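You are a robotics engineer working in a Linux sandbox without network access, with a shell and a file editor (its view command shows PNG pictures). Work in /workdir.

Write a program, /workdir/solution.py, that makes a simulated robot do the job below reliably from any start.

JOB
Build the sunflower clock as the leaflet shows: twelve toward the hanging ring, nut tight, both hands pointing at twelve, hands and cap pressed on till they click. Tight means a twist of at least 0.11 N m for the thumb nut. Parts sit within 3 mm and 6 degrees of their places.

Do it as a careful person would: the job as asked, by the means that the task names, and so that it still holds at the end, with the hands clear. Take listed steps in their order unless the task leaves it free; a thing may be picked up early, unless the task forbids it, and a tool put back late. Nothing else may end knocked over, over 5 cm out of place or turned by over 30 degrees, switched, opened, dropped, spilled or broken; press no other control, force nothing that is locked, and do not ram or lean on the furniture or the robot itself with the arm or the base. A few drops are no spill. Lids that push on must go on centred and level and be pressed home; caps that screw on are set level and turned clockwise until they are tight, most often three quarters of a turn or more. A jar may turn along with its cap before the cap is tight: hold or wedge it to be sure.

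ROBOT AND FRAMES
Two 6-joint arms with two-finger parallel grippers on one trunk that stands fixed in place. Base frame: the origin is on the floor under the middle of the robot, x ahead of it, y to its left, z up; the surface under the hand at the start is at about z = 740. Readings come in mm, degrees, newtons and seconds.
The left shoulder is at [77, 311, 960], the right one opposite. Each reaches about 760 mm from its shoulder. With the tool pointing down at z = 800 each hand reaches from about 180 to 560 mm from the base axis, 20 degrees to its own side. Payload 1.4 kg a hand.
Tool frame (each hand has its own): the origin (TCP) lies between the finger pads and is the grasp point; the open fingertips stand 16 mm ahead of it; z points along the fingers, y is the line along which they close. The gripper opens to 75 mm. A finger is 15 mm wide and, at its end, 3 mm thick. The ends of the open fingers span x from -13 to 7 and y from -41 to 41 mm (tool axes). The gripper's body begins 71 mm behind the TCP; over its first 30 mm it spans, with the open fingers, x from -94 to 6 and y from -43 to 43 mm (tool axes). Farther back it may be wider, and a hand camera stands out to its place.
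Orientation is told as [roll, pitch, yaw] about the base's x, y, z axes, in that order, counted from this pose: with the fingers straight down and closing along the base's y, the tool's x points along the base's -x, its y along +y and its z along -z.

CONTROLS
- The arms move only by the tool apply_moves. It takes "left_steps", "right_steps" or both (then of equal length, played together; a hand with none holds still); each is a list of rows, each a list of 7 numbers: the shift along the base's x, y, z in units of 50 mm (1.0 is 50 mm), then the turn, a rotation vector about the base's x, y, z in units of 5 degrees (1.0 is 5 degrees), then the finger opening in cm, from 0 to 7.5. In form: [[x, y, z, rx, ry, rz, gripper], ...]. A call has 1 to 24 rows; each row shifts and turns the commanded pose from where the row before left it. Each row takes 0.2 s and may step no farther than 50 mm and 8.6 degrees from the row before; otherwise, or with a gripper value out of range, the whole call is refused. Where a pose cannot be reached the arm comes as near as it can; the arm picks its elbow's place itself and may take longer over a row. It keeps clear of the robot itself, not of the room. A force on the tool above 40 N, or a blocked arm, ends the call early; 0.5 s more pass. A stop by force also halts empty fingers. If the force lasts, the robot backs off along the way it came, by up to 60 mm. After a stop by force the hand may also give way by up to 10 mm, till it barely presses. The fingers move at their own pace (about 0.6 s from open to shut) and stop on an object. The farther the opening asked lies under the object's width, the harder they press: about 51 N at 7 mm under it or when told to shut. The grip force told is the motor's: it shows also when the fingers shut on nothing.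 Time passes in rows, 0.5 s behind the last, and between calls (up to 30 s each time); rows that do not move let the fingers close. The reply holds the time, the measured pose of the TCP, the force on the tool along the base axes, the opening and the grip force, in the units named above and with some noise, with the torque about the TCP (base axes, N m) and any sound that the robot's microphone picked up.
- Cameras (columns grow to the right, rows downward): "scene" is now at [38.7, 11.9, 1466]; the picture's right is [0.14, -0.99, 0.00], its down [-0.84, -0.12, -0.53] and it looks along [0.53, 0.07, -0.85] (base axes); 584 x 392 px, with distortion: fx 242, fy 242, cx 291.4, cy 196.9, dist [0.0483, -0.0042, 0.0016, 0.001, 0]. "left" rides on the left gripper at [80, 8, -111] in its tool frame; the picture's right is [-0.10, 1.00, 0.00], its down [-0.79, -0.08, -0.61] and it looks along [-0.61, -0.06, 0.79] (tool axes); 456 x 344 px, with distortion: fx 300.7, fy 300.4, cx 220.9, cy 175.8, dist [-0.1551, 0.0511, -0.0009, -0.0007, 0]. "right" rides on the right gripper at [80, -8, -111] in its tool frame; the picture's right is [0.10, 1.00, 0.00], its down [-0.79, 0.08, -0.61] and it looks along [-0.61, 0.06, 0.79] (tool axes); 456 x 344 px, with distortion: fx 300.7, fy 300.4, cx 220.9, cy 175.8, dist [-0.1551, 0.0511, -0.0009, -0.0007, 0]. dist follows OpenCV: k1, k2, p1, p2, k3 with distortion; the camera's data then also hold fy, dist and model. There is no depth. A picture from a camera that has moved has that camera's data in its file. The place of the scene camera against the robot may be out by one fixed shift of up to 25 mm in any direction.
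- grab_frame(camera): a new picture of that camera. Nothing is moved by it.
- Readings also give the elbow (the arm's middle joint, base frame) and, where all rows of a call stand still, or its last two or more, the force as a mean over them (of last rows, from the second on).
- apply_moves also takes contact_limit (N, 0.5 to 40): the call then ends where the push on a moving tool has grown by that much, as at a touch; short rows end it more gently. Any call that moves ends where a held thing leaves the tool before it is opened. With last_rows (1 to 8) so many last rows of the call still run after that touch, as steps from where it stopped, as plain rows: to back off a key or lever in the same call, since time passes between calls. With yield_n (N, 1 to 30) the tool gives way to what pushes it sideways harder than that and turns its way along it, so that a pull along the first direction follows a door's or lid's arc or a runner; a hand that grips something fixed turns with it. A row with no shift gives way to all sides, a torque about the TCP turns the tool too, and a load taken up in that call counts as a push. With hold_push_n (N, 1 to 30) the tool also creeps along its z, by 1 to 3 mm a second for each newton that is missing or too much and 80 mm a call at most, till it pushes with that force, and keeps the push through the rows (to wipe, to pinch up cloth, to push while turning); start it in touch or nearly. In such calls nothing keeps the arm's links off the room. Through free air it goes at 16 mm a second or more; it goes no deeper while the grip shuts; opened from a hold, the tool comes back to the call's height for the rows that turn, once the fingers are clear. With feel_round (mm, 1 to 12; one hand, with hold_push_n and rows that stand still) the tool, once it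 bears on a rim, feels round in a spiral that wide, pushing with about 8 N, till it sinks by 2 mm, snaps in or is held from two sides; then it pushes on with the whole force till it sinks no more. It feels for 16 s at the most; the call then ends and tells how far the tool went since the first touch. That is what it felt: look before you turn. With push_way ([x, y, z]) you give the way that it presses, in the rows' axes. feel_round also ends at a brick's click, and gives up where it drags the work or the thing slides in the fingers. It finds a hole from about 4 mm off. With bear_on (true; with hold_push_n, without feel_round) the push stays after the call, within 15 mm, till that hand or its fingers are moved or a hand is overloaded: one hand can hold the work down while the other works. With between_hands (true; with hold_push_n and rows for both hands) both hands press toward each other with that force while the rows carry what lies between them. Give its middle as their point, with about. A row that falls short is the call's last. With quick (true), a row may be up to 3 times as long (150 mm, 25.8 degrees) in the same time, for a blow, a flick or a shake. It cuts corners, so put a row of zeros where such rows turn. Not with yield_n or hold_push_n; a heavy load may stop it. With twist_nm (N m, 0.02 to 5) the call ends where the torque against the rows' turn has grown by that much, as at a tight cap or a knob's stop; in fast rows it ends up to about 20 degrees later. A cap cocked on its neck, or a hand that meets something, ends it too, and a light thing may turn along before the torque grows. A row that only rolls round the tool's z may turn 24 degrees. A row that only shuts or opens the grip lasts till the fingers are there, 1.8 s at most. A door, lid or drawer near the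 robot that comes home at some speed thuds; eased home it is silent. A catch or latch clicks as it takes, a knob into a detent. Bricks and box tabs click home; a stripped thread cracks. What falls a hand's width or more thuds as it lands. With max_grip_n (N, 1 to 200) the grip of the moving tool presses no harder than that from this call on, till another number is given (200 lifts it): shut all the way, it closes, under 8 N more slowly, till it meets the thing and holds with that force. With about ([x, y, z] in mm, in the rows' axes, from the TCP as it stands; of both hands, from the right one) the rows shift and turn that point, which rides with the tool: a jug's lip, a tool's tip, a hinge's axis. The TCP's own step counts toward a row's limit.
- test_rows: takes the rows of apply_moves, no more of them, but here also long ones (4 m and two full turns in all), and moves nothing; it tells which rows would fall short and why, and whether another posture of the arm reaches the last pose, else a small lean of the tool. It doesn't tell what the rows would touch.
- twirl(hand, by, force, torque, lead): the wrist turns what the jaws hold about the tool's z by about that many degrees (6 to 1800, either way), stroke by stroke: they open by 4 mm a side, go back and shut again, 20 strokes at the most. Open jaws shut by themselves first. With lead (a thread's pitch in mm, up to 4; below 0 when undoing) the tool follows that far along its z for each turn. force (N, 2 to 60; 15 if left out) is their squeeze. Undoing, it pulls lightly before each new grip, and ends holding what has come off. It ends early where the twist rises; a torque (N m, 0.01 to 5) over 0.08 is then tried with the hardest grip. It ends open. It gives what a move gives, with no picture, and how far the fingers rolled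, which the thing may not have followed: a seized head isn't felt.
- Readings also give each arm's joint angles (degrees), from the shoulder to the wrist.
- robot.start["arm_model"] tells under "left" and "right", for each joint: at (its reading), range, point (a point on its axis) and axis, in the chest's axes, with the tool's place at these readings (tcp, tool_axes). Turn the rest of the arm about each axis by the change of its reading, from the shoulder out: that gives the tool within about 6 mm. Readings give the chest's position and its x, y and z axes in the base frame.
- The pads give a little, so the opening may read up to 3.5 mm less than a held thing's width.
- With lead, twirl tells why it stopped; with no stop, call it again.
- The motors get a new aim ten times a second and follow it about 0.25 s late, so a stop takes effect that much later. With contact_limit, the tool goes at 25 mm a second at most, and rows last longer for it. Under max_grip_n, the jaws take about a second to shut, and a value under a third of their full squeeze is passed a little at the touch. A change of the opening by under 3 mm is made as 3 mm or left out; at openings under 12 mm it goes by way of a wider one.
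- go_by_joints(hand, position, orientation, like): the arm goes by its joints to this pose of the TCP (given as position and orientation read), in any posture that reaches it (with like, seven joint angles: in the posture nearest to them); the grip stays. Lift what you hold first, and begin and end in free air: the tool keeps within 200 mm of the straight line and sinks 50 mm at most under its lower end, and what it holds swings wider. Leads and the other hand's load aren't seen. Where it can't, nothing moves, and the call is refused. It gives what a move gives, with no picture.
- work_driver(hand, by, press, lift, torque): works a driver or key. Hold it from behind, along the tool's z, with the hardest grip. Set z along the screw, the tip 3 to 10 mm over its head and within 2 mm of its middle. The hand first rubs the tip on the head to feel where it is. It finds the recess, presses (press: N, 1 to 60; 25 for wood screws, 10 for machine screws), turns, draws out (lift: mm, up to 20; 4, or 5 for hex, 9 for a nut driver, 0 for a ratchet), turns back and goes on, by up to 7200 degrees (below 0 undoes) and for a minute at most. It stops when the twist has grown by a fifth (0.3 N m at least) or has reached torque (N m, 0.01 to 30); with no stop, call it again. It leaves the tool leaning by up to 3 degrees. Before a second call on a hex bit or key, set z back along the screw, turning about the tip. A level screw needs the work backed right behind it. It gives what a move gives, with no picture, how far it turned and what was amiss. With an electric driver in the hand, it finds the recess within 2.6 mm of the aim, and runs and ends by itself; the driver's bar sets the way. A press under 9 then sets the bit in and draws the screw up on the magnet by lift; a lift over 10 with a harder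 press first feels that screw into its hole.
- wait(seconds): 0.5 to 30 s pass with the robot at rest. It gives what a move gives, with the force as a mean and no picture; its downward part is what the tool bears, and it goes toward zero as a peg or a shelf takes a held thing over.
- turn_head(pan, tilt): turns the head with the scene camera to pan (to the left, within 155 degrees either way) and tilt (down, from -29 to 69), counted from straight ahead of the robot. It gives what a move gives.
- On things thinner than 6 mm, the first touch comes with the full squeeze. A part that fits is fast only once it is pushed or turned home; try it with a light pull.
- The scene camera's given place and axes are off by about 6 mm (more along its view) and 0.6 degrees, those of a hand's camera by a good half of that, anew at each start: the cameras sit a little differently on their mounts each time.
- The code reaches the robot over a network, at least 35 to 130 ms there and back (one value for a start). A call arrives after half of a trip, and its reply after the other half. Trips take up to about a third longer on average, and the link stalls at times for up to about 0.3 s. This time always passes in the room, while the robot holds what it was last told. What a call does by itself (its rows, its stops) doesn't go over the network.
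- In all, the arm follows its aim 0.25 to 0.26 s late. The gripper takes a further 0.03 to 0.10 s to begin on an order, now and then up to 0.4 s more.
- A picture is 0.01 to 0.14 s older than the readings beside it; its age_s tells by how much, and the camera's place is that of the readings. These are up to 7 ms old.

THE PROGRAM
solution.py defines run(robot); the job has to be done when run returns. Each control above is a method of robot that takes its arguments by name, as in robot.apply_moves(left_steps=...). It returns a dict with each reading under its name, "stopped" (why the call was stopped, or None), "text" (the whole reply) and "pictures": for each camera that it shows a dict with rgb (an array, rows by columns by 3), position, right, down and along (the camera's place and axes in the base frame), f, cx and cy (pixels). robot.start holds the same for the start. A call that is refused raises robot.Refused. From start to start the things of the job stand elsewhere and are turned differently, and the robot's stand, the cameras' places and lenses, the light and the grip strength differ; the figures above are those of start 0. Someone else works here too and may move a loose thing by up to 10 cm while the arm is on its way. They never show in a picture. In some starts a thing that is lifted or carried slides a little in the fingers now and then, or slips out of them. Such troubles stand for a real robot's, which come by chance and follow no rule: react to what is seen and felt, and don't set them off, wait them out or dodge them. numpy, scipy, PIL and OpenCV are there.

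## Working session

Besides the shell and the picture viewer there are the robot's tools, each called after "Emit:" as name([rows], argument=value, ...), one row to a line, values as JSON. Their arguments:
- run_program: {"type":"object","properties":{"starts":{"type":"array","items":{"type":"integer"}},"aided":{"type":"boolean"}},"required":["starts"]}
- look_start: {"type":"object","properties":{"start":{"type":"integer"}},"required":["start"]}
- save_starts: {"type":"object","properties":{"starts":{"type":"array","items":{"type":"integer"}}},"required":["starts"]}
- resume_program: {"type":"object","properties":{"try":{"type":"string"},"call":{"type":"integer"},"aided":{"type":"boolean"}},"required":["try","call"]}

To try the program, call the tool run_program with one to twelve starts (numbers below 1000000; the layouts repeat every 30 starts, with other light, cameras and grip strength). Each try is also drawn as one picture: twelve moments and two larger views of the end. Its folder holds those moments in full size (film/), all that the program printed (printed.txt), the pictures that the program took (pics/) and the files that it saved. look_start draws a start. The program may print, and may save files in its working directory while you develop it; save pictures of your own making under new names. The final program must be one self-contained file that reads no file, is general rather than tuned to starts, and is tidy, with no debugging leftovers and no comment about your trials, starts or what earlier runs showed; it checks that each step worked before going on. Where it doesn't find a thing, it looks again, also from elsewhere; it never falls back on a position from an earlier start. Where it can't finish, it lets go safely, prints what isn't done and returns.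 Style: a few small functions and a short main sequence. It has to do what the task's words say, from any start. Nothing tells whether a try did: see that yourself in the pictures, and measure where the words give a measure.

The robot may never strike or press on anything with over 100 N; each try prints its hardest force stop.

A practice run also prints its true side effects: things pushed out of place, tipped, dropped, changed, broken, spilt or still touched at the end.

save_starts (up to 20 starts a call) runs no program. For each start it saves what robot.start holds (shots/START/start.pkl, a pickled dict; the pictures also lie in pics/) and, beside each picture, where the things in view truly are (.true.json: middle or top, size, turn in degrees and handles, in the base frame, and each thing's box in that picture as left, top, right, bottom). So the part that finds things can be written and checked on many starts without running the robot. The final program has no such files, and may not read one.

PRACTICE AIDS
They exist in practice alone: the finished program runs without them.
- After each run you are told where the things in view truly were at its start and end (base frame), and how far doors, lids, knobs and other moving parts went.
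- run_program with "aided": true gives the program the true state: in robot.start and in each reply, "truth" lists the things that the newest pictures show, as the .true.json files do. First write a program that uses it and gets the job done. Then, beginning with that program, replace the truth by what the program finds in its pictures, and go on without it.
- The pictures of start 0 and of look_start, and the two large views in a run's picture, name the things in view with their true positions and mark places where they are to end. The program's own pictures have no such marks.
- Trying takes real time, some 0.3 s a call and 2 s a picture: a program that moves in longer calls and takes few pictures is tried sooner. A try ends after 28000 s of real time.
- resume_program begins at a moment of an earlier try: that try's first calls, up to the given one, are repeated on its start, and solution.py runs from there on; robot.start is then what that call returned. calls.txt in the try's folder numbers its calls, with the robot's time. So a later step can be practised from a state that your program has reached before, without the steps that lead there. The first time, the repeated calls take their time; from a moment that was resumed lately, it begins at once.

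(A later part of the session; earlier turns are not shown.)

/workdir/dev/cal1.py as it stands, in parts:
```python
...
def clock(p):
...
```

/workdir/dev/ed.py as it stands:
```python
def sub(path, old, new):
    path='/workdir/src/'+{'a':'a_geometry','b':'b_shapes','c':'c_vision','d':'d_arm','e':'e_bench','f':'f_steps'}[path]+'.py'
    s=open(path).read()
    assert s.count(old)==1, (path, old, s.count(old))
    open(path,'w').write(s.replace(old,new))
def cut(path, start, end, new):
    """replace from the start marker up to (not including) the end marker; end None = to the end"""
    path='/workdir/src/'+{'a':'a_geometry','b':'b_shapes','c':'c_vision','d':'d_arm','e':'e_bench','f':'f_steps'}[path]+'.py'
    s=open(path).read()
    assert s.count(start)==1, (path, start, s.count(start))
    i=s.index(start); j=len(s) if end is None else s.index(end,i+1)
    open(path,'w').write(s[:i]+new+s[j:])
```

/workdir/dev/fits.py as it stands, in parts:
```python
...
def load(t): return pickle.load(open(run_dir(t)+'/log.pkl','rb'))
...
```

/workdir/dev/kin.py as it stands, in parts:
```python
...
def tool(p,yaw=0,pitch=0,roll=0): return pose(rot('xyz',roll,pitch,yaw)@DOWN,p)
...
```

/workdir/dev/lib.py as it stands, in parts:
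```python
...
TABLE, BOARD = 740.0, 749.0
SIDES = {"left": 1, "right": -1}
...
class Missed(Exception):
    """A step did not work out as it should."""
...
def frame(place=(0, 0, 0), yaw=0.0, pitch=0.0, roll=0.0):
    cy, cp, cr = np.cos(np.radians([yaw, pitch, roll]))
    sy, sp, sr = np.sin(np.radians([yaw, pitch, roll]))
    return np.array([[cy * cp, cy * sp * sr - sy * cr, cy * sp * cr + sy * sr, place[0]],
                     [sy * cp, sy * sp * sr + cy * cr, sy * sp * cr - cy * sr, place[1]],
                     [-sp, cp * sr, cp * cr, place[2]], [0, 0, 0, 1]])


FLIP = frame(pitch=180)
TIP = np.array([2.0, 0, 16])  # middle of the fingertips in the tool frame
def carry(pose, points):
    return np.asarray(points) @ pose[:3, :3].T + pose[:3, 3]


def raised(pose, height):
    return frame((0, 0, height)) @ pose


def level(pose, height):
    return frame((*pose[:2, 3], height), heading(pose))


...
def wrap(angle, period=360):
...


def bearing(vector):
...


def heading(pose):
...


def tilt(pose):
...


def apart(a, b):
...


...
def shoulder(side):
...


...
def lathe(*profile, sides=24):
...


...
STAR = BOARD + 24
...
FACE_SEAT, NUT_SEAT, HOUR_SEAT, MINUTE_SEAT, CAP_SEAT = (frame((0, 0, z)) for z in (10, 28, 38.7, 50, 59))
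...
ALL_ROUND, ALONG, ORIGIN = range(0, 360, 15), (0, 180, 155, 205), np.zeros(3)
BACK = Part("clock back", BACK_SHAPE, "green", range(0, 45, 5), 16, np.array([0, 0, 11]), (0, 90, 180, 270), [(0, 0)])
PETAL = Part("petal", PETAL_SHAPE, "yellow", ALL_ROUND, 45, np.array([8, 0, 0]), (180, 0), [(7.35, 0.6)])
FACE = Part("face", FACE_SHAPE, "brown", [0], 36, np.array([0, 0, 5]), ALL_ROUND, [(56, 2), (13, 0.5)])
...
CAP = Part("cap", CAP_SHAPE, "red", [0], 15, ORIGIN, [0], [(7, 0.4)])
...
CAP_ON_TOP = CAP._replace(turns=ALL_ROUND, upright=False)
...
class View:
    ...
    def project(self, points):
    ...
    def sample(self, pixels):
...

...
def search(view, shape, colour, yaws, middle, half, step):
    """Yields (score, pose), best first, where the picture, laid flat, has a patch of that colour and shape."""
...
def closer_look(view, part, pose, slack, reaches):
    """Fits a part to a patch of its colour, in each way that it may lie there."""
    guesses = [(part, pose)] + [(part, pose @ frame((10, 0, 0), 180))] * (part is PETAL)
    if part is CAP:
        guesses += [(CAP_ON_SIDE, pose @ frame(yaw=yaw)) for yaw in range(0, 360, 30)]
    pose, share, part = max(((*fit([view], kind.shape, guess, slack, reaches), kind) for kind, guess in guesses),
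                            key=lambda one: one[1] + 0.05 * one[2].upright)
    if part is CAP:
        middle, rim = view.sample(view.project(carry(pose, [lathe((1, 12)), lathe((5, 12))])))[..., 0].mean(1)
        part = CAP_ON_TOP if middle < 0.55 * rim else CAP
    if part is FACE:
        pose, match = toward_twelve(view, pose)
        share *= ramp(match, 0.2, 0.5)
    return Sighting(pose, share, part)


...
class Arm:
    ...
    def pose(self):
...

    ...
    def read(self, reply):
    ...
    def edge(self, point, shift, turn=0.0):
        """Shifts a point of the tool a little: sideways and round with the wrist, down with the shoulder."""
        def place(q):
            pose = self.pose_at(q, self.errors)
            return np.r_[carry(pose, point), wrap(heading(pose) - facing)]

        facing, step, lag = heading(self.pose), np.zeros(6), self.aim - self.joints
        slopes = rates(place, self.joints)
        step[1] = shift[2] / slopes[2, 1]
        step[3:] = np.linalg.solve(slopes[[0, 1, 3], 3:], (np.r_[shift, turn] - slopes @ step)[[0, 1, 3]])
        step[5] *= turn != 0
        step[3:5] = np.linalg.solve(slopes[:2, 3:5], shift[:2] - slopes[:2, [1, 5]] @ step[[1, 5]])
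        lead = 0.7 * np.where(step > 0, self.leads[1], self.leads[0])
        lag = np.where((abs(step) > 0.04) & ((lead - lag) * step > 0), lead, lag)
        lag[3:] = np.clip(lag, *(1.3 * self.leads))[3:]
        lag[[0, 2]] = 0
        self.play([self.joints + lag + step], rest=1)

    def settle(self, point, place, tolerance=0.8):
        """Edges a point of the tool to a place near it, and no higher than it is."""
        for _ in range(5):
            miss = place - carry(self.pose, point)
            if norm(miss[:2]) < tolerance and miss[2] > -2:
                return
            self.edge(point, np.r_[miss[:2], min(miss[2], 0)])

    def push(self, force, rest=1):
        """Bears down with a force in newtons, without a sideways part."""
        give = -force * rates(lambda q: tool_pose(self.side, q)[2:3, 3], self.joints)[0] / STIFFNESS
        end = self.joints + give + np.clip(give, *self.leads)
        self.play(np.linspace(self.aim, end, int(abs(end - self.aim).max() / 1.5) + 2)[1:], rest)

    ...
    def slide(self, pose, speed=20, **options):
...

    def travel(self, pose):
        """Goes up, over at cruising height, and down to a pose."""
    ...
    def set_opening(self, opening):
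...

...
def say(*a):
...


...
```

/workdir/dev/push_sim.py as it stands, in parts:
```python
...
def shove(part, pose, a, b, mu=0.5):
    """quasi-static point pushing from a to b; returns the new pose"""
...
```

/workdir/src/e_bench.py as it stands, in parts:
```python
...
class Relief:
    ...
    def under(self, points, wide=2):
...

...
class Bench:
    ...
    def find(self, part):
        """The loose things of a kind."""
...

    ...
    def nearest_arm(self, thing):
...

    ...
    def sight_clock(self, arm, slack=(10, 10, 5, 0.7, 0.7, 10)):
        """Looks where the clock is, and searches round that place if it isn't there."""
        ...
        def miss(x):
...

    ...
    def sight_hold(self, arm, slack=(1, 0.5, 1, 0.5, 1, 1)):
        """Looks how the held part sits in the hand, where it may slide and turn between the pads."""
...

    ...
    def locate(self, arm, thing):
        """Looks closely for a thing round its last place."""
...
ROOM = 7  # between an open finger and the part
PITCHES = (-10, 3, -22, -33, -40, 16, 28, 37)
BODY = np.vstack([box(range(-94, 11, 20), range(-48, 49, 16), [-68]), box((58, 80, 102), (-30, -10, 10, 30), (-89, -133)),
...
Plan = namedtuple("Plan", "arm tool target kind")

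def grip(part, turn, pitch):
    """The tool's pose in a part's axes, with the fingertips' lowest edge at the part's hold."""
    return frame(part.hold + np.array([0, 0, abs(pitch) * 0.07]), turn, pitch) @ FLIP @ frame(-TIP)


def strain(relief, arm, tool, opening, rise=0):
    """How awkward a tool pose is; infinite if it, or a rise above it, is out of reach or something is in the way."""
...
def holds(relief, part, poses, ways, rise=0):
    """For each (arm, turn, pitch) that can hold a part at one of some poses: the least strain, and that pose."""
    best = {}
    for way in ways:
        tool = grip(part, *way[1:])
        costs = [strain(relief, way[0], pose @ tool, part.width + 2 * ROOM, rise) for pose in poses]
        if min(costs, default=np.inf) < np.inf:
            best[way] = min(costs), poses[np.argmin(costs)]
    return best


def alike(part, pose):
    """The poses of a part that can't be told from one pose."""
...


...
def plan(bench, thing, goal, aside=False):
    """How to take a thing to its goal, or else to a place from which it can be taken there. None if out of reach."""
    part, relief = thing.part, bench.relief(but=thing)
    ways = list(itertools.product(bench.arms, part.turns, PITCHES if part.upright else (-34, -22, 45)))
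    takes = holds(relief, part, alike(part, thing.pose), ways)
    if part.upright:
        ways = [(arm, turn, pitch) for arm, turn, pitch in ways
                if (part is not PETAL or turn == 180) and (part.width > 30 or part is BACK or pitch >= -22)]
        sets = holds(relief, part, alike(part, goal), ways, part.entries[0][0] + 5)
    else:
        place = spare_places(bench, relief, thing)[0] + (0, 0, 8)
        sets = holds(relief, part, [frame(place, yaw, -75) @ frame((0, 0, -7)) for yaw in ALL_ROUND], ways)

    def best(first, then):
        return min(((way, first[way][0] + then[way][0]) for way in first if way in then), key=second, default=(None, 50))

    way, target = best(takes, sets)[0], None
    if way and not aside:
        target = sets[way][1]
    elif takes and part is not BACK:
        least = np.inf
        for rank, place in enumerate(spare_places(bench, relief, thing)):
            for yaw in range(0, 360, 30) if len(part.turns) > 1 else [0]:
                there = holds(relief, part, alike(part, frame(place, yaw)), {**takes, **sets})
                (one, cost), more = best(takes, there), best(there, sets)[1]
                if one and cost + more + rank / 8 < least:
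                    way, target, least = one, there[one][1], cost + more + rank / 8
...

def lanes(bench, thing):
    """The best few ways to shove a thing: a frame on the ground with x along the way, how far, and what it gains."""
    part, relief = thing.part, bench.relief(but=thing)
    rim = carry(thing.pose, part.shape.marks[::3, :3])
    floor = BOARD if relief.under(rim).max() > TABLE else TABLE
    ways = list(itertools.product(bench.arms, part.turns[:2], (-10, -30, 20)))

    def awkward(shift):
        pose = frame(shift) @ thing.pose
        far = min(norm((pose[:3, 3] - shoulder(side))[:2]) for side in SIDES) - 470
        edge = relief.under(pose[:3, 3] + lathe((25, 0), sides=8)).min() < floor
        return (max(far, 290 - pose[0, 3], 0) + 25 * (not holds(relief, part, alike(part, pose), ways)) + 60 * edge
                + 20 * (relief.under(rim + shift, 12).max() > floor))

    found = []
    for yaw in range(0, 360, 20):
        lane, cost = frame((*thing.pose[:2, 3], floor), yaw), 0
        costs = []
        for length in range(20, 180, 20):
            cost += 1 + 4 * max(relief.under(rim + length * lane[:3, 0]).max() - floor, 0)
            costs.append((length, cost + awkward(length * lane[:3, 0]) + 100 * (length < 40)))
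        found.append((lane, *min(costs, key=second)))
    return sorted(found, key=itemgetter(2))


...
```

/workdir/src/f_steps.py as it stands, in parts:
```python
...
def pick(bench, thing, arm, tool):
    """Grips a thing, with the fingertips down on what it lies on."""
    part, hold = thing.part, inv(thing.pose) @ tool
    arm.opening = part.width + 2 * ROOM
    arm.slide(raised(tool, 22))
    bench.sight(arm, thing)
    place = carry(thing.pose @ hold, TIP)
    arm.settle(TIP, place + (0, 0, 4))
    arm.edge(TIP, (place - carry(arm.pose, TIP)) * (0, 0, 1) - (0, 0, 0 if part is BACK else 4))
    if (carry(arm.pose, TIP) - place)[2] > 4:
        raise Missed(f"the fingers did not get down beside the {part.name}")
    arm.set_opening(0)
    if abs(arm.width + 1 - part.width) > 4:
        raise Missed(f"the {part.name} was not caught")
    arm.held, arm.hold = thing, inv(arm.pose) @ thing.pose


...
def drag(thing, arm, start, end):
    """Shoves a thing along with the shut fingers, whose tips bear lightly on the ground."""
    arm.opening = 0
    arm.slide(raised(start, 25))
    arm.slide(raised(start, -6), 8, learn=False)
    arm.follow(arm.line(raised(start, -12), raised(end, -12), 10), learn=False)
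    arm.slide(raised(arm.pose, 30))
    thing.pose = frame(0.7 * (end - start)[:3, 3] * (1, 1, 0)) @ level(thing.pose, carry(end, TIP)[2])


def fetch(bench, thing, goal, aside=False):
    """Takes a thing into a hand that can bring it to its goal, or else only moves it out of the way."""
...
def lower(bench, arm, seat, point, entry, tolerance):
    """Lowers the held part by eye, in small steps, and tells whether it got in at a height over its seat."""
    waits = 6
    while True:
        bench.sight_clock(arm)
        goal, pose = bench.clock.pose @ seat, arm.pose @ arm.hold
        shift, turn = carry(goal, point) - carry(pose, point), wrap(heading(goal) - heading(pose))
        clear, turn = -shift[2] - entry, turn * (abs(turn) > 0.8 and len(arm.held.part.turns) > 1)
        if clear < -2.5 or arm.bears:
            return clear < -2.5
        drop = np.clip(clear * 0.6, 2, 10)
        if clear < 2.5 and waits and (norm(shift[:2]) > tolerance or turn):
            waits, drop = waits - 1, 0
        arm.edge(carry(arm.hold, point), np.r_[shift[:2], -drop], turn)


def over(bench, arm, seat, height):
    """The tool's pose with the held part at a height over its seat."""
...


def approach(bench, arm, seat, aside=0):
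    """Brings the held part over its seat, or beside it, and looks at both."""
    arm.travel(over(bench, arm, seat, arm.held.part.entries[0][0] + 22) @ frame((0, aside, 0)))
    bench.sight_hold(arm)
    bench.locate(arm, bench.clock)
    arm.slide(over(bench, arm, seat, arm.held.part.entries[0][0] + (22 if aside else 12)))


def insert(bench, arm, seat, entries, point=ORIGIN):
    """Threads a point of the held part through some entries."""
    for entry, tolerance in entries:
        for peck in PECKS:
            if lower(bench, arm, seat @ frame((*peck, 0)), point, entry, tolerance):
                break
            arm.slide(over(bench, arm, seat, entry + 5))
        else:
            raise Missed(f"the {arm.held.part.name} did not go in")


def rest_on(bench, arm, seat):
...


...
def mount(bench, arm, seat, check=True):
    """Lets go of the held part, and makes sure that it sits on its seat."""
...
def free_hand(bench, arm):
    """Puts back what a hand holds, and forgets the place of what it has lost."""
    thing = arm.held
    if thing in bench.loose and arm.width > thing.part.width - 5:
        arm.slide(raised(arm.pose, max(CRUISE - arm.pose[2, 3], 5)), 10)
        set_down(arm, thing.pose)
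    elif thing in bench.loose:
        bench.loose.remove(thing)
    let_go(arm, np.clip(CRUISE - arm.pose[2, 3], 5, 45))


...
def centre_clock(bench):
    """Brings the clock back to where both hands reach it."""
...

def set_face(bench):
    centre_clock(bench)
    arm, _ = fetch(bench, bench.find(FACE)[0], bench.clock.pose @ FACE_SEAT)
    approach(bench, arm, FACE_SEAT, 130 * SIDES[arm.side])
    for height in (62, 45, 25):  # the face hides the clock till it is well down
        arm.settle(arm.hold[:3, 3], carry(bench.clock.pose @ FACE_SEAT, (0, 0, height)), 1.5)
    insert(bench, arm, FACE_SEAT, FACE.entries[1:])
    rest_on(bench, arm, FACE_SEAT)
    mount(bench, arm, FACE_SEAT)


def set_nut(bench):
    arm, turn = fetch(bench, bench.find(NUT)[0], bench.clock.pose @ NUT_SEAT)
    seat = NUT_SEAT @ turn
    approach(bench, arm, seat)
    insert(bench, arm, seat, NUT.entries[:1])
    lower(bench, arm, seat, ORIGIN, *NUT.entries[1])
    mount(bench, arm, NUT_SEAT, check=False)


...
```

```bash
cd /workdir/dev && cat drags.py; cat push_sim.py; cat mock.py; python3 - <<'E'
import json,glob,numpy as np
for s in range(30):
    T=json.load(open(glob.glob(f'/workdir/shots/{s}/pics/*scene.true.json')[0]))
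    T=T if isinstance(T,list) else T['things']
    out=[]
    for t in T:
        c=np.array(t['centre'][:2]);D=min(np.hypot(*(c-(60,y))) for y in(300,-300));sy=300 if c[1]>0 else -300
        if D>635 and 'board' not in t['name'] and 'leaf' not in t['name'] and 'tray' not in t['name']:
            b=np.degrees(np.arctan2(c[1]-sy,c[0]-60))
            out.append(f"{t['name'][:12]} ({c[0]:.0f},{c[1]:.0f},{t['centre'][2]:.0f}) D{D:.0f} rel{(t['yaw']-b+180)%360-180:.0f} t{t['tilt']}")
    print(s,out)
E
```

```text
import sys,re;sys.path.insert(0,'/workdir/dev')
from fits import *
for t in sys.argv[2:]:
    L=open(run_dir(t)+'/say.txt').read().split('\n');print('==',t);k=0
    for i,l in enumerate(L):
        if '] drag ' not in l: continue
        nums=lambda s:np.array(list(map(float,re.findall(r'-?\d+\.?\d*',s))))
        pre=[x for x in L[:i] if 'located' in x][-1];post=([x for x in L[i:] if 'located' in x or 'MISSED' in x]+[''])[0]
        pk=[nums(x.split('poke tip')[1]) for x in L[i:i+6] if 'poke tip' in x]
        if len(pk)<3 or 'true' not in pre: continue
        a=nums(pre.split('true')[1]);D=lambda p:norm(p[:2]-(60,300*np.sign(p[1])))
        if D(a)<float(sys.argv[1]): continue
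        k+=1
        if k>5: break
        B=bearing(a[:2]-(60,300));P=frame((*a[:2],0),a[3])
        s=f"{l.split()[0]} {a[[0,1,3,4]]} D{D(a):.0f}/{wrap(a[3]-B):.0f} tip(local) {carry(inv(P),pk[1][:3])} D{D(pk[1]):.0f} way {wrap(bearing(pk[2]-pk[1])-B-180):.0f} len {norm((pk[2]-pk[1])[:2]):.0f} z {pk[2][2]:.0f} {L[i-1].split('lean')[1].split()[0]}"
        if 'true' in post: c=nums(post.split('true')[1]);s+=f" => {c[[0,1,3,4]]} D{D(c):.0f}"
        else: s+=' => '+post[-30:]
        print(s)
import numpy as np
def shove(part, pose, a, b, mu=0.5):
    """quasi-static point pushing from a to b; returns the new pose"""
    from lib import frame, carry, inv, heading, norm, unit
    from scipy.spatial import ConvexHull
    hulls=[ConvexHull(p[:,:2]).equations for _,p in part.shape.solids]
    rho=part.shape.radius*0.5
    P=frame(pose[:3,3],heading(pose)); way=unit((b-a)[:2])
    for s in np.arange(0,norm((b-a)[:2]),0.5):
        p=carry(inv(P),np.r_[a[:2]+s*way,P[2,3]])[:2]
        d,n=min(((( h[:,:2]@p+h[:,2]).max(),h[(h[:,:2]@p+h[:,2]).argmax(),:2]) for h in hulls),key=lambda x:x[0])
        if d>3: continue
        n=-n; v=(P[:2,:2].T@way)*0.5; r=p+3*n; k=np.array([-r[1],r[0]]); M=np.eye(2)+np.outer(k,k)/rho**2
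        if v@n<=0: continue
        f=np.linalg.solve(M,v); t=np.array([-n[1],n[0]])
        if abs(f@t)>mu*(f@n):
            f=n+mu*np.sign(f@t)*t; f=f*(v@n)/max((M@f)@n,.05)
        P=P@frame((*f,0),np.degrees(k@f/rho**2))
    return P
import sys;sys.path.insert(0,'/workdir/dev')
from ts import *
PARTS={'wooden petal':PETAL,'seed face':FACE,'thumb nut':NUT,'end cap':CAP,'hour hand':HOUR,'minute hand':MINUTE}
def bench_of(s):
    class R: start=pickle.load(open(f'/workdir/shots/{s}/start.pkl','rb'))
    b=Bench(R);T=truth(s);seen=[]
    c=[t for t in T if t['name']=='clock back'][0];b.clock.pose=frame((*c['centre'][:2],STAR),c['yaw']+90)@frame((-12,0,0))
    tr=[t for t in T if 'board' in t['name']];b.tray=frame((*tr[0]['centre'][:2],BOARD)) if tr else level(b.clock.pose,BOARD)
    for t in T:
        if t['name'] in PARTS:
            p=PARTS[t['name']];yaw=t['yaw']+(90 if p in(FACE,HOUR,MINUTE) else 0);h=p.shape.points[:,2].max()
            P=frame(t['centre'],yaw)@frame(({HOUR.name:-15.5,MINUTE.name:-25.5}.get(p.name,0),0,-h/2))
            if t.get('tilt',0)>3:
                r=b.relief();best=None
                for a in range(0,360,15):
                    Q=frame(t['centre'])@frame(yaw=a)@frame(pitch=t['tilt'])@frame(yaw=yaw-a)@frame((0,0,-h/2));m=carry(Q,p.shape.marks[:,:3]);pen=(Relief([(TRAY,b.tray)]).under(m)-m[:,2]).max()
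                    if best is None or pen<best[0]: best=pen,Q
                if p is PETAL: P=best[1]
            b.loose.append(Thing(p,P))
    return b
if __name__=='__main__':
  for s in map(int,sys.argv[1:] or range(30)):
    b=bench_of(s);o=[];t0=time.time()
    def do(th,goal,aside=False):
        txt=th.part.name[:3]
        for _ in range(7):
            p=plan(b,th,goal,aside)
            if p is None:
                try: p=plan_drag(b,th)
                except Missed: txt+=f' FAIL{th.pose[:2,3]}';break
                from push_sim import shove
                new=shove(th.part,th.pose,carry(p.tool,TIP),carry(p.target,TIP));new[2,3]=carry(p.target,TIP)[2]
                txt+=f' D{apart(p.tool,p.target):.0f}>{apart(th.pose,new):.0f}';p=p._replace(target=new)
            txt+=f" {p.arm.side[0]}{tilt(p.tool@FLIP):.0f}";th.pose=p.target
            if p.kind=='set' or aside and p.kind=='move': break
        else: txt+=' FAIL'
        o.append(txt)
    def slot_for(th,clock):
        side=min(SIDES,key=lambda s:norm(shoulder(s)-th.pose[:3,3]));az=bearing(clock[:3,3]-shoulder(side))
        free=[S for S in SLOTS if not any(m.pose is S for m in b.mounted)]
        off=[wrap(heading(clock@S)+180-az) for S in free]
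        k=min(range(len(free)),key=lambda k:SIDES[side]*off[k] if abs(off[k])<85 else 100+abs(off[k]))
        return free[k],off[k]
    W=frame(b.work_spot,heading(b.clock.pose))
    for th in list(b.loose):
        pts=carry(th.pose,th.part.shape.points)[:,:2]
        if norm(pts-W[:2,3],axis=1).min()<(150 if th.pose[0,3]>280 else 250) or min(norm(pts-w,axis=1).min() for w in np.linspace(b.clock.pose[:2,3],W[:2,3],6))<100:
            do(th,W@slot_for(th,W)[0] if th.part is PETAL else raised(W,10),True);o[-1]='*'+o[-1]
    do(b.clock,W)
    for th in sorted([t for t in b.loose if t.part is PETAL],key=lambda t:norm(t.pose[:3,3]-shoulder('left')) if t.pose[1,3]>10 else 0):
        S,off=slot_for(th,b.clock.pose)
        if abs(off)>85: do(b.clock,b.clock.pose@frame(yaw=-np.clip(off,-110,110)));S,off=slot_for(th,b.clock.pose)
        do(th,b.clock.pose@S);b.loose.remove(th);th.pose=S;b.mounted.append(th)
    for p,z in((FACE,10),(NUT,28),(HOUR,38.7),(MINUTE,50),(CAP,59)):
        for th in [t for t in b.loose if t.part is p]:
            do(th,raised(b.clock.pose,z+(3 if p is CAP else 0)));b.loose.remove(th);th.pose=frame((0,0,z));b.mounted.append(th)
    print(s,round(time.time()-t0),'|'.join(o).replace('pet ','p '),round(heading(b.clock.pose)))
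0 ['wooden petal (688,460,754) D648 rel-17 t0']
1 ['wooden petal (679,492,754) D648 rel-10 t0']
2 ['wooden petal (733,397,751) D680 rel-101 t16', 'seed face (689,-211,758) D635 rel176 t0']
3 ['wooden petal (678,507,754) D652 rel20 t0']
4 ['wooden petal (728,454,753) D686 rel82 t23']
5 []
6 ['wooden petal (712,305,754) D652 rel-162 t0']
7 ['wooden petal (705,488,754) D672 rel-130 t0']
8 ['wooden petal (713,365,754) D656 rel-19 t0', 'wooden petal (691,475,754) D655 rel-25 t0']
9 ['wooden petal (694,476,754) D658 rel137 t0']
10 []
11 ['wooden petal (689,400,754) D637 rel72 t0']
12 ['wooden petal (728,507,753) D699 rel86 t23']
13 ['wooden petal (699,391,754) D645 rel-0 t0', 'wooden petal (657,528,754) D639 rel-64 t12']
14 ['wooden petal (711,429,754) D664 rel-11 t0', 'wooden petal (715,545,754) D699 rel120 t0']
15 ['wooden petal (684,473,754) D648 rel60 t0']
16 ['wooden petal (731,286,752) D671 rel95 t20']
17 ['wooden petal (707,488,754) D674 rel-73 t0']
18 ['wooden petal (675,510,754) D650 rel144 t0']
19 ['wooden petal (727,468,752) D688 rel-89 t17']
20 ['wooden petal (735,467,751) D695 rel83 t18']
21 ['wooden petal (674,521,754) D653 rel94 t0']
22 ['wooden petal (683,494,754) D653 rel-43 t0']
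23 ['wooden petal (698,374,754) D642 rel-17 t0', 'wooden petal (710,516,754) D685 rel71 t0']
24 ['wooden petal (710,360,754) D653 rel174 t0']
25 ['wooden petal (711,393,754) D658 rel-106 t0', 'wooden petal (671,517,754) D648 rel-98 t0']
26 ['wooden petal (701,481,754) D666 rel-67 t0']
27 ['wooden petal (680,491,754) D649 rel122 t0']
28 []
29 ['wooden petal (728,498,754) D697 rel141 t10']
```

```bash
cd /workdir/dev && cat > pecks.py <<'E'
import sys,re,glob,collections
R=collections.defaultdict(list)
for pat in sys.argv[1:]:
  for d in sorted(glob.glob(f'/workdir/runs/{pat}*')):
    part=lean=None;n=0;last=None
    for l in open(d+'/say.txt'):
        if m:=re.search(r'-> set \w tool.*lean (\d+)',l): lean=int(m[1])
        if m:=re.search(r'\] lift  (\w+)',l): part=m[1];n=0;edges=0
        if 'lower -> False' in l: n+=1
        if '] mount ' in l: R[part,lean].append(n)
        if 'did not go in' in l and 'MISSED' in l: R[part,lean].append('X')
for k in sorted(R): print(k,collections.Counter(R[k]).most_common())
E
python3 pecks.py 035 034 033
```

```text
('cap', 10) [(0, 4), ('X', 3)]
('cap', 37) [('X', 3)]
('cap', 38) [('X', 2)]
('face', 10) [(0, 1)]
('face', 33) [(0, 5)]
('hour', 10) [(0, 1)]
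('hour', 22) [(0, 2), (1, 2), (2, 1)]
('minute', 10) [(0, 1)]
('minute', 16) [(0, 1)]
('minute', 22) [(3, 2), (0, 1), ('X', 1), (1, 1)]
('petal', 3) [(0, 5)]
('petal', 9) [(0, 2)]
('petal', 10) [(0, 73), (1, 4)]
('petal', 11) [(0, 3)]
('petal', 12) [(0, 1)]
('petal', 15) [(0, 1)]
('petal', 22) [(0, 2)]
('thumb', 10) [(0, 6)]
```

```bash
cd /workdir/dev && cat ed.py && cp -r ../src /tmp/src035 && python3 - <<'E'
from ed import *
sub('d',"        step[1] = shift[2] / slopes[2, 1]\n","        step[1] = shift[2] * inv(slopes[:3, [1, 3, 4]])[0, 2]\n")
sub('d','''    def push(self, force, rest=1):''','''    def touch_down(self):
        """Lowers the fingertips till they bear on something."""
        for _ in range(5):
            if not self.bears:
                self.edge(TIP, np.array([0, 0, -5]))

    def push(self, force, rest=1):''')
sub('c','''        middle, rim = view.sample(view.project(carry(pose, [lathe((1, 12)), lathe((5, 12))])))[..., 0].mean(1)
        part = CAP_ON_TOP if middle < 0.55 * rim else CAP
''','''        red = view.sample(view.project(carry(pose, [lathe((radius, 12)) for radius in (1, 2, 3, 4)])))[..., 0]
        part = CAP_ON_TOP if red.min() < 0.35 * np.percentile(red, 75) else CAP  # its hole is dark
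''')
s=open('/workdir/src/e_bench.py').read()
i=s.index('def lanes(bench, thing):')
s=s[:i]+'''def shove(shape, tips, ways):
    """Yields, for every 20 mm that fingertips go along their ways, how far they have shoved a flat shape.

    The points are complex numbers in the shape's axes; the shifts have their real part along the ways.
    """
    rim = shape.marks[:, :2] @ (1, 1j)
    first = tips / ways
    for length in range(2, 162, 2):
        tips = tips + 2 * ways
        near = rim[abs(tips[:, None] - rim).argmin(1)]
        normal = np.exp(1j * np.angle(near - tips))
        push = normal * np.exp(1j * np.clip(np.angle(ways / normal), -0.4, 0.4))
        turn = (near.conj() * push).imag / (0.7 * rim.var())
        amount = np.maximum(4 - abs(near - tips), 0) / ((push + 1j * turn * near) / normal).real
        tips, ways = (tips - amount * push) * np.exp(-1j * amount * turn), ways * np.exp(-1j * amount * turn)
        if length % 20 == 0:
            yield length, first + length - tips / ways


def lanes(arm, thing, relief):
    """Ways to shove a thing, the best first: the cost, a frame at the thing's rim with x along the way, how far."""
    rim = carry(thing.pose, thing.part.shape.marks[:, :3])
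    middle, floor = thing.pose[:3, 3], BOARD if relief.under(rim).max() > TABLE else TABLE

    def awkward(shift):
        far = norm((middle + shift - shoulder(arm.side))[:2]) - 520
        edge = relief.under(middle + shift + lathe((25, 0), sides=8)).min() < floor
        return max(far, 290 - middle[0] - shift[0], 0) + 40 * edge + 30 * (relief.under(rim + shift, 12).max() > floor)

    found = []
    for yaw in range(0, 360, 15):
        lane = frame((*middle[:2], floor), yaw)
        x, y, _ = carry(inv(lane), rim).T
        asides = np.arange(y.min(), y.max(), 4)
        tips = np.array([x[abs(y - aside) < 5].min() - 5 + 1j * aside for aside in asides])
        way = np.exp(1j * np.radians(yaw - heading(thing.pose)))
        cost = 0
        for length, shifts in shove(thing.part.shape, tips * way, np.full_like(tips, way)):
            cost += 1 + 4 * max(relief.under(rim + length * lane[:3, 0]).max() - floor, 0)
            ends = [awkward(lane[:3, :2] @ (shift.real, shift.imag)) for shift in shifts]
            ends = np.convolve(np.pad(ends, 1, constant_values=awkward(ORIGIN)), np.ones(3) / 3, "valid")
            found += [(cost + end, lane @ frame((tip.real, tip.imag, 0)), length) for end, tip in zip(ends, tips)
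                      if length > 20 and abs(shifts[tips == tip]) > 8]
    return sorted(found, key=itemgetter(0))


def plan_drag(bench, thing):
    """How to shove a thing that can't be gripped to a better place, with the shut fingers' tips behind it."""
    arm, relief = bench.nearest_arm(thing), bench.relief(but=thing)

    @functools.cache
    def poke(*point):
        facing = bearing(point - shoulder(arm.side))
        tools = [frame(point, facing, pitch) @ frame(yaw=turn) @ FLIP @ frame(-TIP)
                 for turn in (0, 90, -90) for pitch in (37, 25, 0, -15, -25, -33, -40, -46, -51, -55)]
        return min(((tool, strain(relief, arm, tool, 0)) for tool in tools), key=second)

    best, least = None, np.inf
    for cost, lane, length in lanes(arm, thing, relief):
        for room in (14, 8, 3):
            own = cost / 12 + 6 / room
            if own < least:
                start, first = poke(*carry(lane, (-room, 0, 0)))
                if own + first < least:
                    end, then = poke(*carry(lane, (length, 0, 0)))
                    if own + first + then / 4 < least:
                        best, least = Plan(arm, start, end, "drag"), own + first + then / 4
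    if best is None:
        raise Missed(f"the {thing.part.name} is out of reach")
    return best
'''
open('/workdir/src/e_bench.py','w').write(s)
sub('e','PITCHES = (-10, 3, -22, -33, -40, 16, 28, 37)','PITCHES = (-10, 3, -16, -24, -33, -40, 16, 28, 37)')
sub('e','''def grip(part, turn, pitch):
    """The tool's pose in a part's axes, with the fingertips' lowest edge at the part's hold."""
    return frame(part.hold + np.array([0, 0, abs(pitch) * 0.07]), turn, pitch) @ FLIP @ frame(-TIP)''','''def grip(part, turn, pitch, along=0):
    """The tool's pose in a part's axes, with the fingertips' lowest edge at the part's hold, or along from it."""
    return frame(part.hold + np.array([along, 0, abs(pitch) * 0.07]), turn, pitch) @ FLIP @ frame(-TIP)''')
sub('e','''    """For each (arm, turn, pitch) that can hold a part at one of some poses: the least strain, and that pose."""''','''    """For each (arm, turn, pitch, along) that can hold a part at one of some poses: the least strain, and the pose."""''')
sub('e','''    ways = list(itertools.product(bench.arms, part.turns, PITCHES if part.upright else (-34, -22, 45)))
    takes = holds(relief, part, alike(part, thing.pose), ways)
    if part.upright:
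        ways = [(arm, turn, pitch) for arm, turn, pitch in ways
                if (part is not PETAL or turn == 180) and (part.width > 30 or part is BACK or pitch >= -22)]
''','''    ways = list(itertools.product(bench.arms, part.turns, PITCHES if part.upright else (-34, -22, 45)))
    takes = holds(relief, part, alike(part, thing.pose), ways)
    if part is PETAL and not takes:
        takes = holds(relief, part, [thing.pose], [(*way, along) for way in ways for along in (12, -18, -46)])
    if part.upright:
        ways = [(arm, turn, pitch) for arm, turn, pitch in ways
                if (part is not PETAL or turn == 180) and (part.width > 30 or part is BACK or abs(pitch) < 20)]
''')
sub('e','''    if way and not aside:
''','''    if way and not aside and tilt(thing.pose) < 6:
''')
sub('f','''    arm.settle(TIP, place + (0, 0, 4))
    arm.edge(TIP, (place - carry(arm.pose, TIP)) * (0, 0, 1) - (0, 0, 0 if part is BACK else 4))
    if (carry(arm.pose, TIP) - place)[2] > 4:
        raise Missed(f"the fingers did not get down beside the {part.name}")
    arm.set_opening(0)
    if abs(arm.width + 1 - part.width) > 4:
''','''    arm.settle(TIP, place + (0, 0, 0 if part is BACK else 6))
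    if part is not BACK:
        arm.touch_down()
    if (carry(arm.pose, TIP) - place)[2] > 6:
        raise Missed(f"the fingers did not get down beside the {part.name}")
    arm.set_opening(0)
    if not 11 < arm.width < part.width + 3:
''')
sub('f',"raised(start, -12), raised(end, -12), 10)","raised(start, -12), raised(end, -15), 10)")
sub('f','''    waits = 6
    while True:
''','''    waits = 6
    for _ in range(30):
''')
sub('f','''        arm.edge(carry(arm.hold, point), np.r_[shift[:2], -drop], turn)
''','''        arm.edge(carry(arm.hold, point), np.r_[shift[:2], -drop], turn)
    return False
''')
cut('f','def approach(','def insert(','''def approach(bench, arm, seat):
    """Brings the held part over its seat, and looks at both."""
    arm.travel(over(bench, arm, seat, arm.held.part.entries[0][0] + 22))
    bench.sight_hold(arm)
    bench.locate(arm, bench.clock)
    arm.slide(over(bench, arm, seat, arm.held.part.entries[0][0] + 12))


''')
cut('f','def set_face(','def set_nut(','''def set_face(bench):
    """The face hides the clock till it is well down, so the hand first looks past it."""
    centre_clock(bench)
    arm, _ = fetch(bench, bench.find(FACE)[0], bench.clock.pose @ FACE_SEAT)
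    arm.travel(over(bench, arm, FACE_SEAT, 78) @ frame((20, 130 * SIDES[arm.side], 0)))
    bench.sight_hold(arm)
    bench.clock.pose = level(bench.clock.pose, STAR)
    bench.sight_clock(arm, (10, 10, 0.4, 0.2, 0.2, 10))
    arm.slide(over(bench, arm, FACE_SEAT, 78))
    for height in (62, 52, 42, 32, 25):
        arm.settle(arm.hold[:3, 3], carry(bench.clock.pose @ FACE_SEAT, (0, 0, height)), 1.5)
        if arm.bears:
            raise Missed("the face did not go over the pin")
    insert(bench, arm, FACE_SEAT, FACE.entries[1:])
    rest_on(bench, arm, FACE_SEAT)
    mount(bench, arm, FACE_SEAT)


''')
sub('f',"if thing in bench.loose and arm.width > thing.part.width - 5:","if thing in bench.loose and arm.width > 5:")
sub('d','''            if norm(miss[:2]) < tolerance and miss[2] > -2:
''','''            if self.bears or norm(miss[:2]) < tolerance and miss[2] > -2:
''')
E
python3 build.py lib && sed -n '/^def set_face/,/^def set_nut/p' ../src/f_steps.py | head -5; time python3 mock.py 4 12 14 19 23 29
```

```text
def sub(path, old, new):
    path='/workdir/src/'+{'a':'a_geometry','b':'b_shapes','c':'c_vision','d':'d_arm','e':'e_bench','f':'f_steps'}[path]+'.py'
    s=open(path).read()
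    assert s.count(old)==1, (path, old, s.count(old))
    open(path,'w').write(s.replace(old,new))
def cut(path, start, end, new):
    """replace from the start marker up to (not including) the end marker; end None = to the end"""
    path='/workdir/src/'+{'a':'a_geometry','b':'b_shapes','c':'c_vision','d':'d_arm','e':'e_bench','f':'f_steps'}[path]+'.py'
    s=open(path).read()
    assert s.count(start)==1, (path, start, s.count(start))
    i=s.index(start); j=len(s) if end is None else s.index(end,i+1)
    open(path,'w').write(s[:i]+new+s[j:])
def set_face(bench):
    """The face hides the clock till it is well down, so the hand first looks past it."""
    centre_clock(bench)
    arm, _ = fetch(bench, bench.find(FACE)[0], bench.clock.pose @ FACE_SEAT)
    arm.travel(over(bench, arm, FACE_SEAT, 78) @ frame((20, 130 * SIDES[arm.side], 0)))
4 7 *p l37|*p r17|*p r10|clo l24|p r10|p r10|p l10|p l10|p D54>20 l15 l16|p l33 l10|clo l10|p D109>98 l33 l10|p D158>141 l55 l24|fac r33|thu l10|hou r16|cap l10 110
12 9 *p l3|clo l24|p r10|p r10|p l10 l10|p l10|p D54>20 l15 l16|p l33 l10|clo l10|p l40 l10|p D167>108 l55 D165>112 l55 D112>97 l25 l10|fac r33|thu l10|hou r16|cap l10 110
14 4 *p l11|*p r10|*fac r33|clo l16|p r10|p l10|p l10|p l3|p l3|clo l10|p D127>91 l46 l16|clo l10|p l40 l10|p D157>141 l55 l40 l10|fac l10|thu l16|hou r10 r10|min r10 l10|cap l10 165
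19 3 *p r10|clo l24|p r18 r10|p r10|p l10 l10|p l10|p l24 l10|p D110>97 l33 l10|clo l10|p D108>97 l40 l10|p D154>145 l55 l24|fac r24|thu l10|hou r10|cap l10 109
23 9 *p r10|*p r10|clo l16|p r10|p l3|p r3|p l10 l10|p D54>22 l15 l10|clo l10|p D74>50 l15 l16 l10|clo l10|p l33 l10|p D159>113 l55 l33|fac r33|thu l10|hou r16|min r16|cap l10 76
29 4 *p l10|*p r10|clo l24|p r10|p r10|p l28 l10|p l10|p l10 l10|p D90>77 l33 l16|clo l10|p D109>98 l33 l10|p D165>154 l55 l33|fac r24|thu l10|hou r10 r16|min r10 r16|cap l10 -159
real	0m35.941s
user	0m36.007s
sys	0m0.072s
```

```bash
cd /workdir/dev && python3 - <<'E'
s=open('mock.py').read()
s=s.replace("""txt+=f' D{apart(p.tool,p.target):.0f}>{apart(th.pose,new):.0f}';""","""Dd=lambda q:norm((q-shoulder(p.arm.side))[:2]);a_,b_=carry(p.tool,TIP),carry(p.target,TIP);B=bearing(th.pose[:3,3]-shoulder(p.arm.side))
                txt+=f' [({th.pose[0,3]:.0f},{th.pose[1,3]:.0f})D{Dd(th.pose[:3,3]):.0f}/{wrap(heading(th.pose)-B):.0f} tip{carry(inv(th.pose),a_)[:2].round()} D{Dd(a_):.0f} way{wrap(bearing(b_-a_)-B-180):.0f} len{norm(b_-a_):.0f} >D{Dd(new[:3,3]):.0f}/{wrap(heading(new)-B):.0f}]';""")
s=s.replace("'|'.join(o).replace('pet ','p ')","'|'.join(x for x in o if '[' in x or 'FAIL' in x or len(sys.argv)>1 and 0).replace('pet ','p ')")
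open('mock.py','w').write(s)
E
(python3 mock.py $(seq 0 14) > /tmp/m1.txt & python3 mock.py $(seq 15 29) > /tmp/m2.txt; wait); cat /tmp/m1.txt /tmp/m2.txt
```

```text
0 6 p [(561,504)D541/-104 tip[-69.   7.] D568 way53 len94 >D535/-60] l15 l24 l10|p [(640,330)D581/87 tip[-30. -29.] D609 way-48 len134 >D518/65] l25 l16 l10 110
1 12 p [(585,329)D526/87 tip[ 63. -10.] D542 way87 len54 >D516/93] l15 l10|p [(585,454)D547/74 tip[  3. -41.] D587 way-1 len54 >D513/58] l25 l16 l10|p [(660,329)D601/87 tip[-10. -39.] D639 way-18 len114 >D508/88] l33 l10 166
2 10 p [(588,501)D565/-109 tip[-31.  29.] D602 way24 len74 >D518/-92] l25 [(554,458)D518/-88 tip[-66.   9.] D529 way42 len54 >D517/-63] l15 l16 l10|p [(658,455)D618/74 tip[ 16. -40.] D661 way0 len134 >D517/135] l40 l16|p [(732,397)D679/-101 tip[-0. 34.] D715 way-8 len168 >D542/-160] l55 l16 109
3 8 p [(585,329)D526/87 tip[68. -6.] D539 way87 len54 >D518/98] l15 l16|p [(687,330)D628/96 tip[ 18. -40.] D666 way27 len154 >D536/161] l40 l16 166
4 7 p [(585,329)D526/87 tip[68. -6.] D539 way87 len54 >D518/98] l15 l16|p [(660,329)D601/87 tip[-10. -39.] D639 way-18 len114 >D508/88] l33 l10|p [(726,454)D684/82 tip[ -1. -33.] D720 way-13 len168 >D543/143] l55 l24 110
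5 11 p [(585,329)D526/87 tip[68. -6.] D539 way87 len54 >D518/98] l15 l16|p [(660,329)D601/87 tip[-10. -39.] D639 way-18 len114 >D508/88] l33 l10|p [(668,482)D635/-137 tip[-32.  28.] D677 way-2 len114 >D542/-103] l46 [(582,447)D542/-102 tip[51. 25.] D558 way-61 len74 >D539/-140] l15 l16 110
6 5 p [(585,229)D530/98 tip[ 58. -19.] D544 way53 len54 >D528/126] l15 l16|p [(674,435)D629/-73 tip[ 1. 41.] D669 way18 len154 >D500/-107] l40 l10 110
7 10 p [(585,329)D526/87 tip[68. -6.] D539 way87 len54 >D518/98] l15 l16|p [(667,342)D608/60 tip[ 20. -39.] D653 way-4 len114 >D513/78] l40 l3|p [(705,488)D672/-130 tip[-27.  31.] D713 way-1 len154 >D538/-95] l55 [(579,442)D538/-94 tip[-37.  24.] D565 way60 len54 >D517/-101] l15 l16 110
8 5 p [(585,329)D526/87 tip[68. -6.] D539 way87 len54 >D518/98] l15 l16 110
9 17 p [(585,329)D526/87 tip[68. -6.] D539 way87 len54 >D518/98] l15 l16|p [(578,532)D568/-85 tip[-29.  31.] D597 way51 len94 >D520/-94] l25 [(555,460)D520/-88 tip[-68.  12.] D535 way57 len54 >D520/-66] l15 l3|p [(660,329)D601/87 tip[-10. -39.] D639 way-18 len114 >D508/88] l33 l10|p [(694,476)D658/137 tip[-24. -33.] D698 way14 len154 >D530/88] l51 [(574,426)D530/90 tip[ 65. -12.] D546 way61 len54 >D526/115] l15 l16 166
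10 12 p [(585,329)D526/87 tip[68. -6.] D539 way87 len54 >D518/98] l15 l16|p [(660,329)D601/87 tip[-10. -39.] D639 way-18 len114 >D508/88] l33 l10|p [(671,465)D633/137 tip[-32. -28.] D675 way-0 len134 >D523/93] l46 [(561,451)D523/92 tip[67. -8.] D534 way73 len54 >D521/113] l15 l16 110
11 7 p [(583,432)D539/82 tip[66. -8.] D560 way76 len94 >D516/94] l15 l10|p [(652,275)D593/92 tip[-10. -39.] D632 way-13 len94 >D517/93] l33 l16 l10|p [(689,400)D637/72 tip[ 19. -40.] D681 way6 len154 >D513/124] l46 l10 110
12 9 p [(585,329)D526/87 tip[68. -6.] D539 way87 len54 >D518/98] l15 l16|p [(726,506)D697/86 tip[ 52. -18.] D723 way58 len168 >D677/-178] l55 [(730,398)D677/-169 tip[-30.  29.] D713 way-38 len174 >D578/-73] l55 [(623,432)D578/-78 tip[-22.  34.] D607 way47 len114 >D513/-91] l25 l10 110
13 7 p [(585,329)D526/87 tip[68. -6.] D539 way87 len54 >D518/98] l15 l16|p [(657,527)D639/-63 tip[ 3. 42.] D678 way24 len174 >D499/-114] l46 l10 110
14 4 p [(624,568)D624/62 tip[ 31. -37.] D672 way5 len134 >D539/139] l46 l16|p [(715,545)D699/120 tip[  6. -31.] D723 way39 len163 >D615/-168] l55 l40 l10 165
15 9 p [(585,329)D526/87 tip[68. -6.] D539 way87 len54 >D518/98] l15 l16|p [(660,329)D601/87 tip[-10. -39.] D639 way-18 len114 >D508/88] l33 l10|p [(684,473)D648/60 tip[ 26. -38.] D694 way-0 len154 >D536/135] l51 l16 110
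16 7 p [(585,229)D530/98 tip[ 58. -19.] D544 way53 len54 >D528/126] l15 l16|p [(660,229)D604/97 tip[-30. -29.] D637 way-38 len154 >D515/65] l33 l16 l10|p [(729,286)D669/95 tip[ -1. -40.] D712 way1 len174 >D532/159] l55 l16 110
17 9 p [(585,329)D526/87 tip[68. -6.] D539 way87 len54 >D518/98] l15 l16|p [(660,329)D601/87 tip[-10. -39.] D639 way-18 len114 >D508/88] l33 l10|p [(707,488)D674/-73 tip[26. 32.] D712 way-16 len168 >D586/-162] l55 l33 166
18 12 p [(579,333)D520/86 tip[ 63. -10.] D537 way86 len54 >D510/92] l15 l10|p [(654,333)D595/87 tip[  2. -41.] D636 way-3 len94 >D519/106] l33 l16|p [(675,510)D650/144 tip[-22. -34.] D688 way26 len154 >D542/80] l46 [(581,450)D542/82 tip[-29. -29.] D568 way-46 len54 >D521/70] l15 l3 110
19 3 p [(639,475)D605/-110 tip[-21.  34.] D644 way13 len114 >D510/-118] l33 l10|p [(669,331)D610/130 tip[-28. -31.] D651 way-3 len114 >D513/130] l40 l10|p [(726,467)D686/-88 tip[ 2. 30.] D718 way1 len163 >D542/-147] l55 l24 109
20 11 p [(585,329)D526/87 tip[68. -6.] D539 way87 len54 >D518/98] l15 l16|p [(576,525)D563/96 tip[ 22. -39.] D601 way36 len74 >D520/97] l25 l16|p [(660,454)D619/76 tip[  2. -41.] D660 way-14 len134 >D509/118] l40 l10|p [(733,467)D694/83 tip[ -6. -28.] D723 way-14 len163 >D572/25] l55 l33 l10 166
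21 8 p [(585,329)D526/87 tip[68. -6.] D539 way87 len54 >D518/98] l15 l16|p [(660,329)D601/87 tip[-10. -39.] D639 way-18 len114 >D508/88] l33 l10|p [(674,521)D653/94 tip[ 18. -40.] D691 way25 len154 >D558/158] l51 l24 110
22 1 p [(683,494)D653/-43 tip[31. 37.] D700 way13 len174 >D549/-133] l51 l24 108
23 10 p [(585,329)D526/87 tip[ 63. -10.] D542 way87 len54 >D516/93] l15 l10|p [(585,454)D547/74 tip[-28. -30.] D570 way-46 len74 >D523/37] l15 l16 l10|p [(710,516)D685/71 tip[ 14. -35.] D722 way-3 len168 >D574/148] l55 l33 76
24 9 p [(585,329)D526/87 tip[ 63. -10.] D542 way87 len54 >D516/93] l15 l10|p [(585,454)D547/74 tip[ 15. -40.] D590 way-1 len54 >D510/84] l25 l10 110
25 8 p [(585,329)D526/87 tip[68. -6.] D539 way87 len54 >D518/98] l15 l16|p [(671,517)D648/-98 tip[-21.  34.] D685 way25 len174 >D508/-122] l46 l10|p [(711,393)D658/-106 tip[-4. 40.] D697 way-8 len174 >D510/-149] l51 l10 110
26 3 p [(642,334)D583/86 tip[-29. -30.] D611 way-48 len134 >D516/75] l25 l3|p [(701,481)D666/-67 tip[20. 40.] D711 way-1 len174 >D536/-142] l55 l16 109
27 11 p [(585,329)D526/87 tip[ 63. -10.] D542 way87 len54 >D516/93] l15 l10|p [(585,454)D547/74 tip[-30. -29.] D568 way-61 len74 >D524/68] l15 l16 l10|p [(660,329)D601/87 tip[-10. -39.] D639 way-18 len114 >D508/88] l33 l10|p [(680,491)D649/122 tip[-14. -38.] D688 way13 len174 >D498/79] l46 l10 110
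28 5 *p [(333,-23)D389/-143 tip[-13. -38.] D378 way105 len74 >D410/-135] r15 r10|p [(637,331)D578/86 tip[-29. -30.] D606 way-48 len114 >D520/78] l25 l3|p [(659,499)D631/-75 tip[ 4. 41.] D672 way12 len154 >D503/-128] l40 l10 164
29 5 p [(616,487)D587/-97 tip[-21.  34.] D623 way26 len94 >D517/-102] l33 l16|p [(660,329)D601/87 tip[-10. -39.] D639 way-18 len114 >D508/88] l33 l10|p [(727,498)D696/141 tip[ -4. -34.] D721 way43 len168 >D602/172] l55 l33 -159
```

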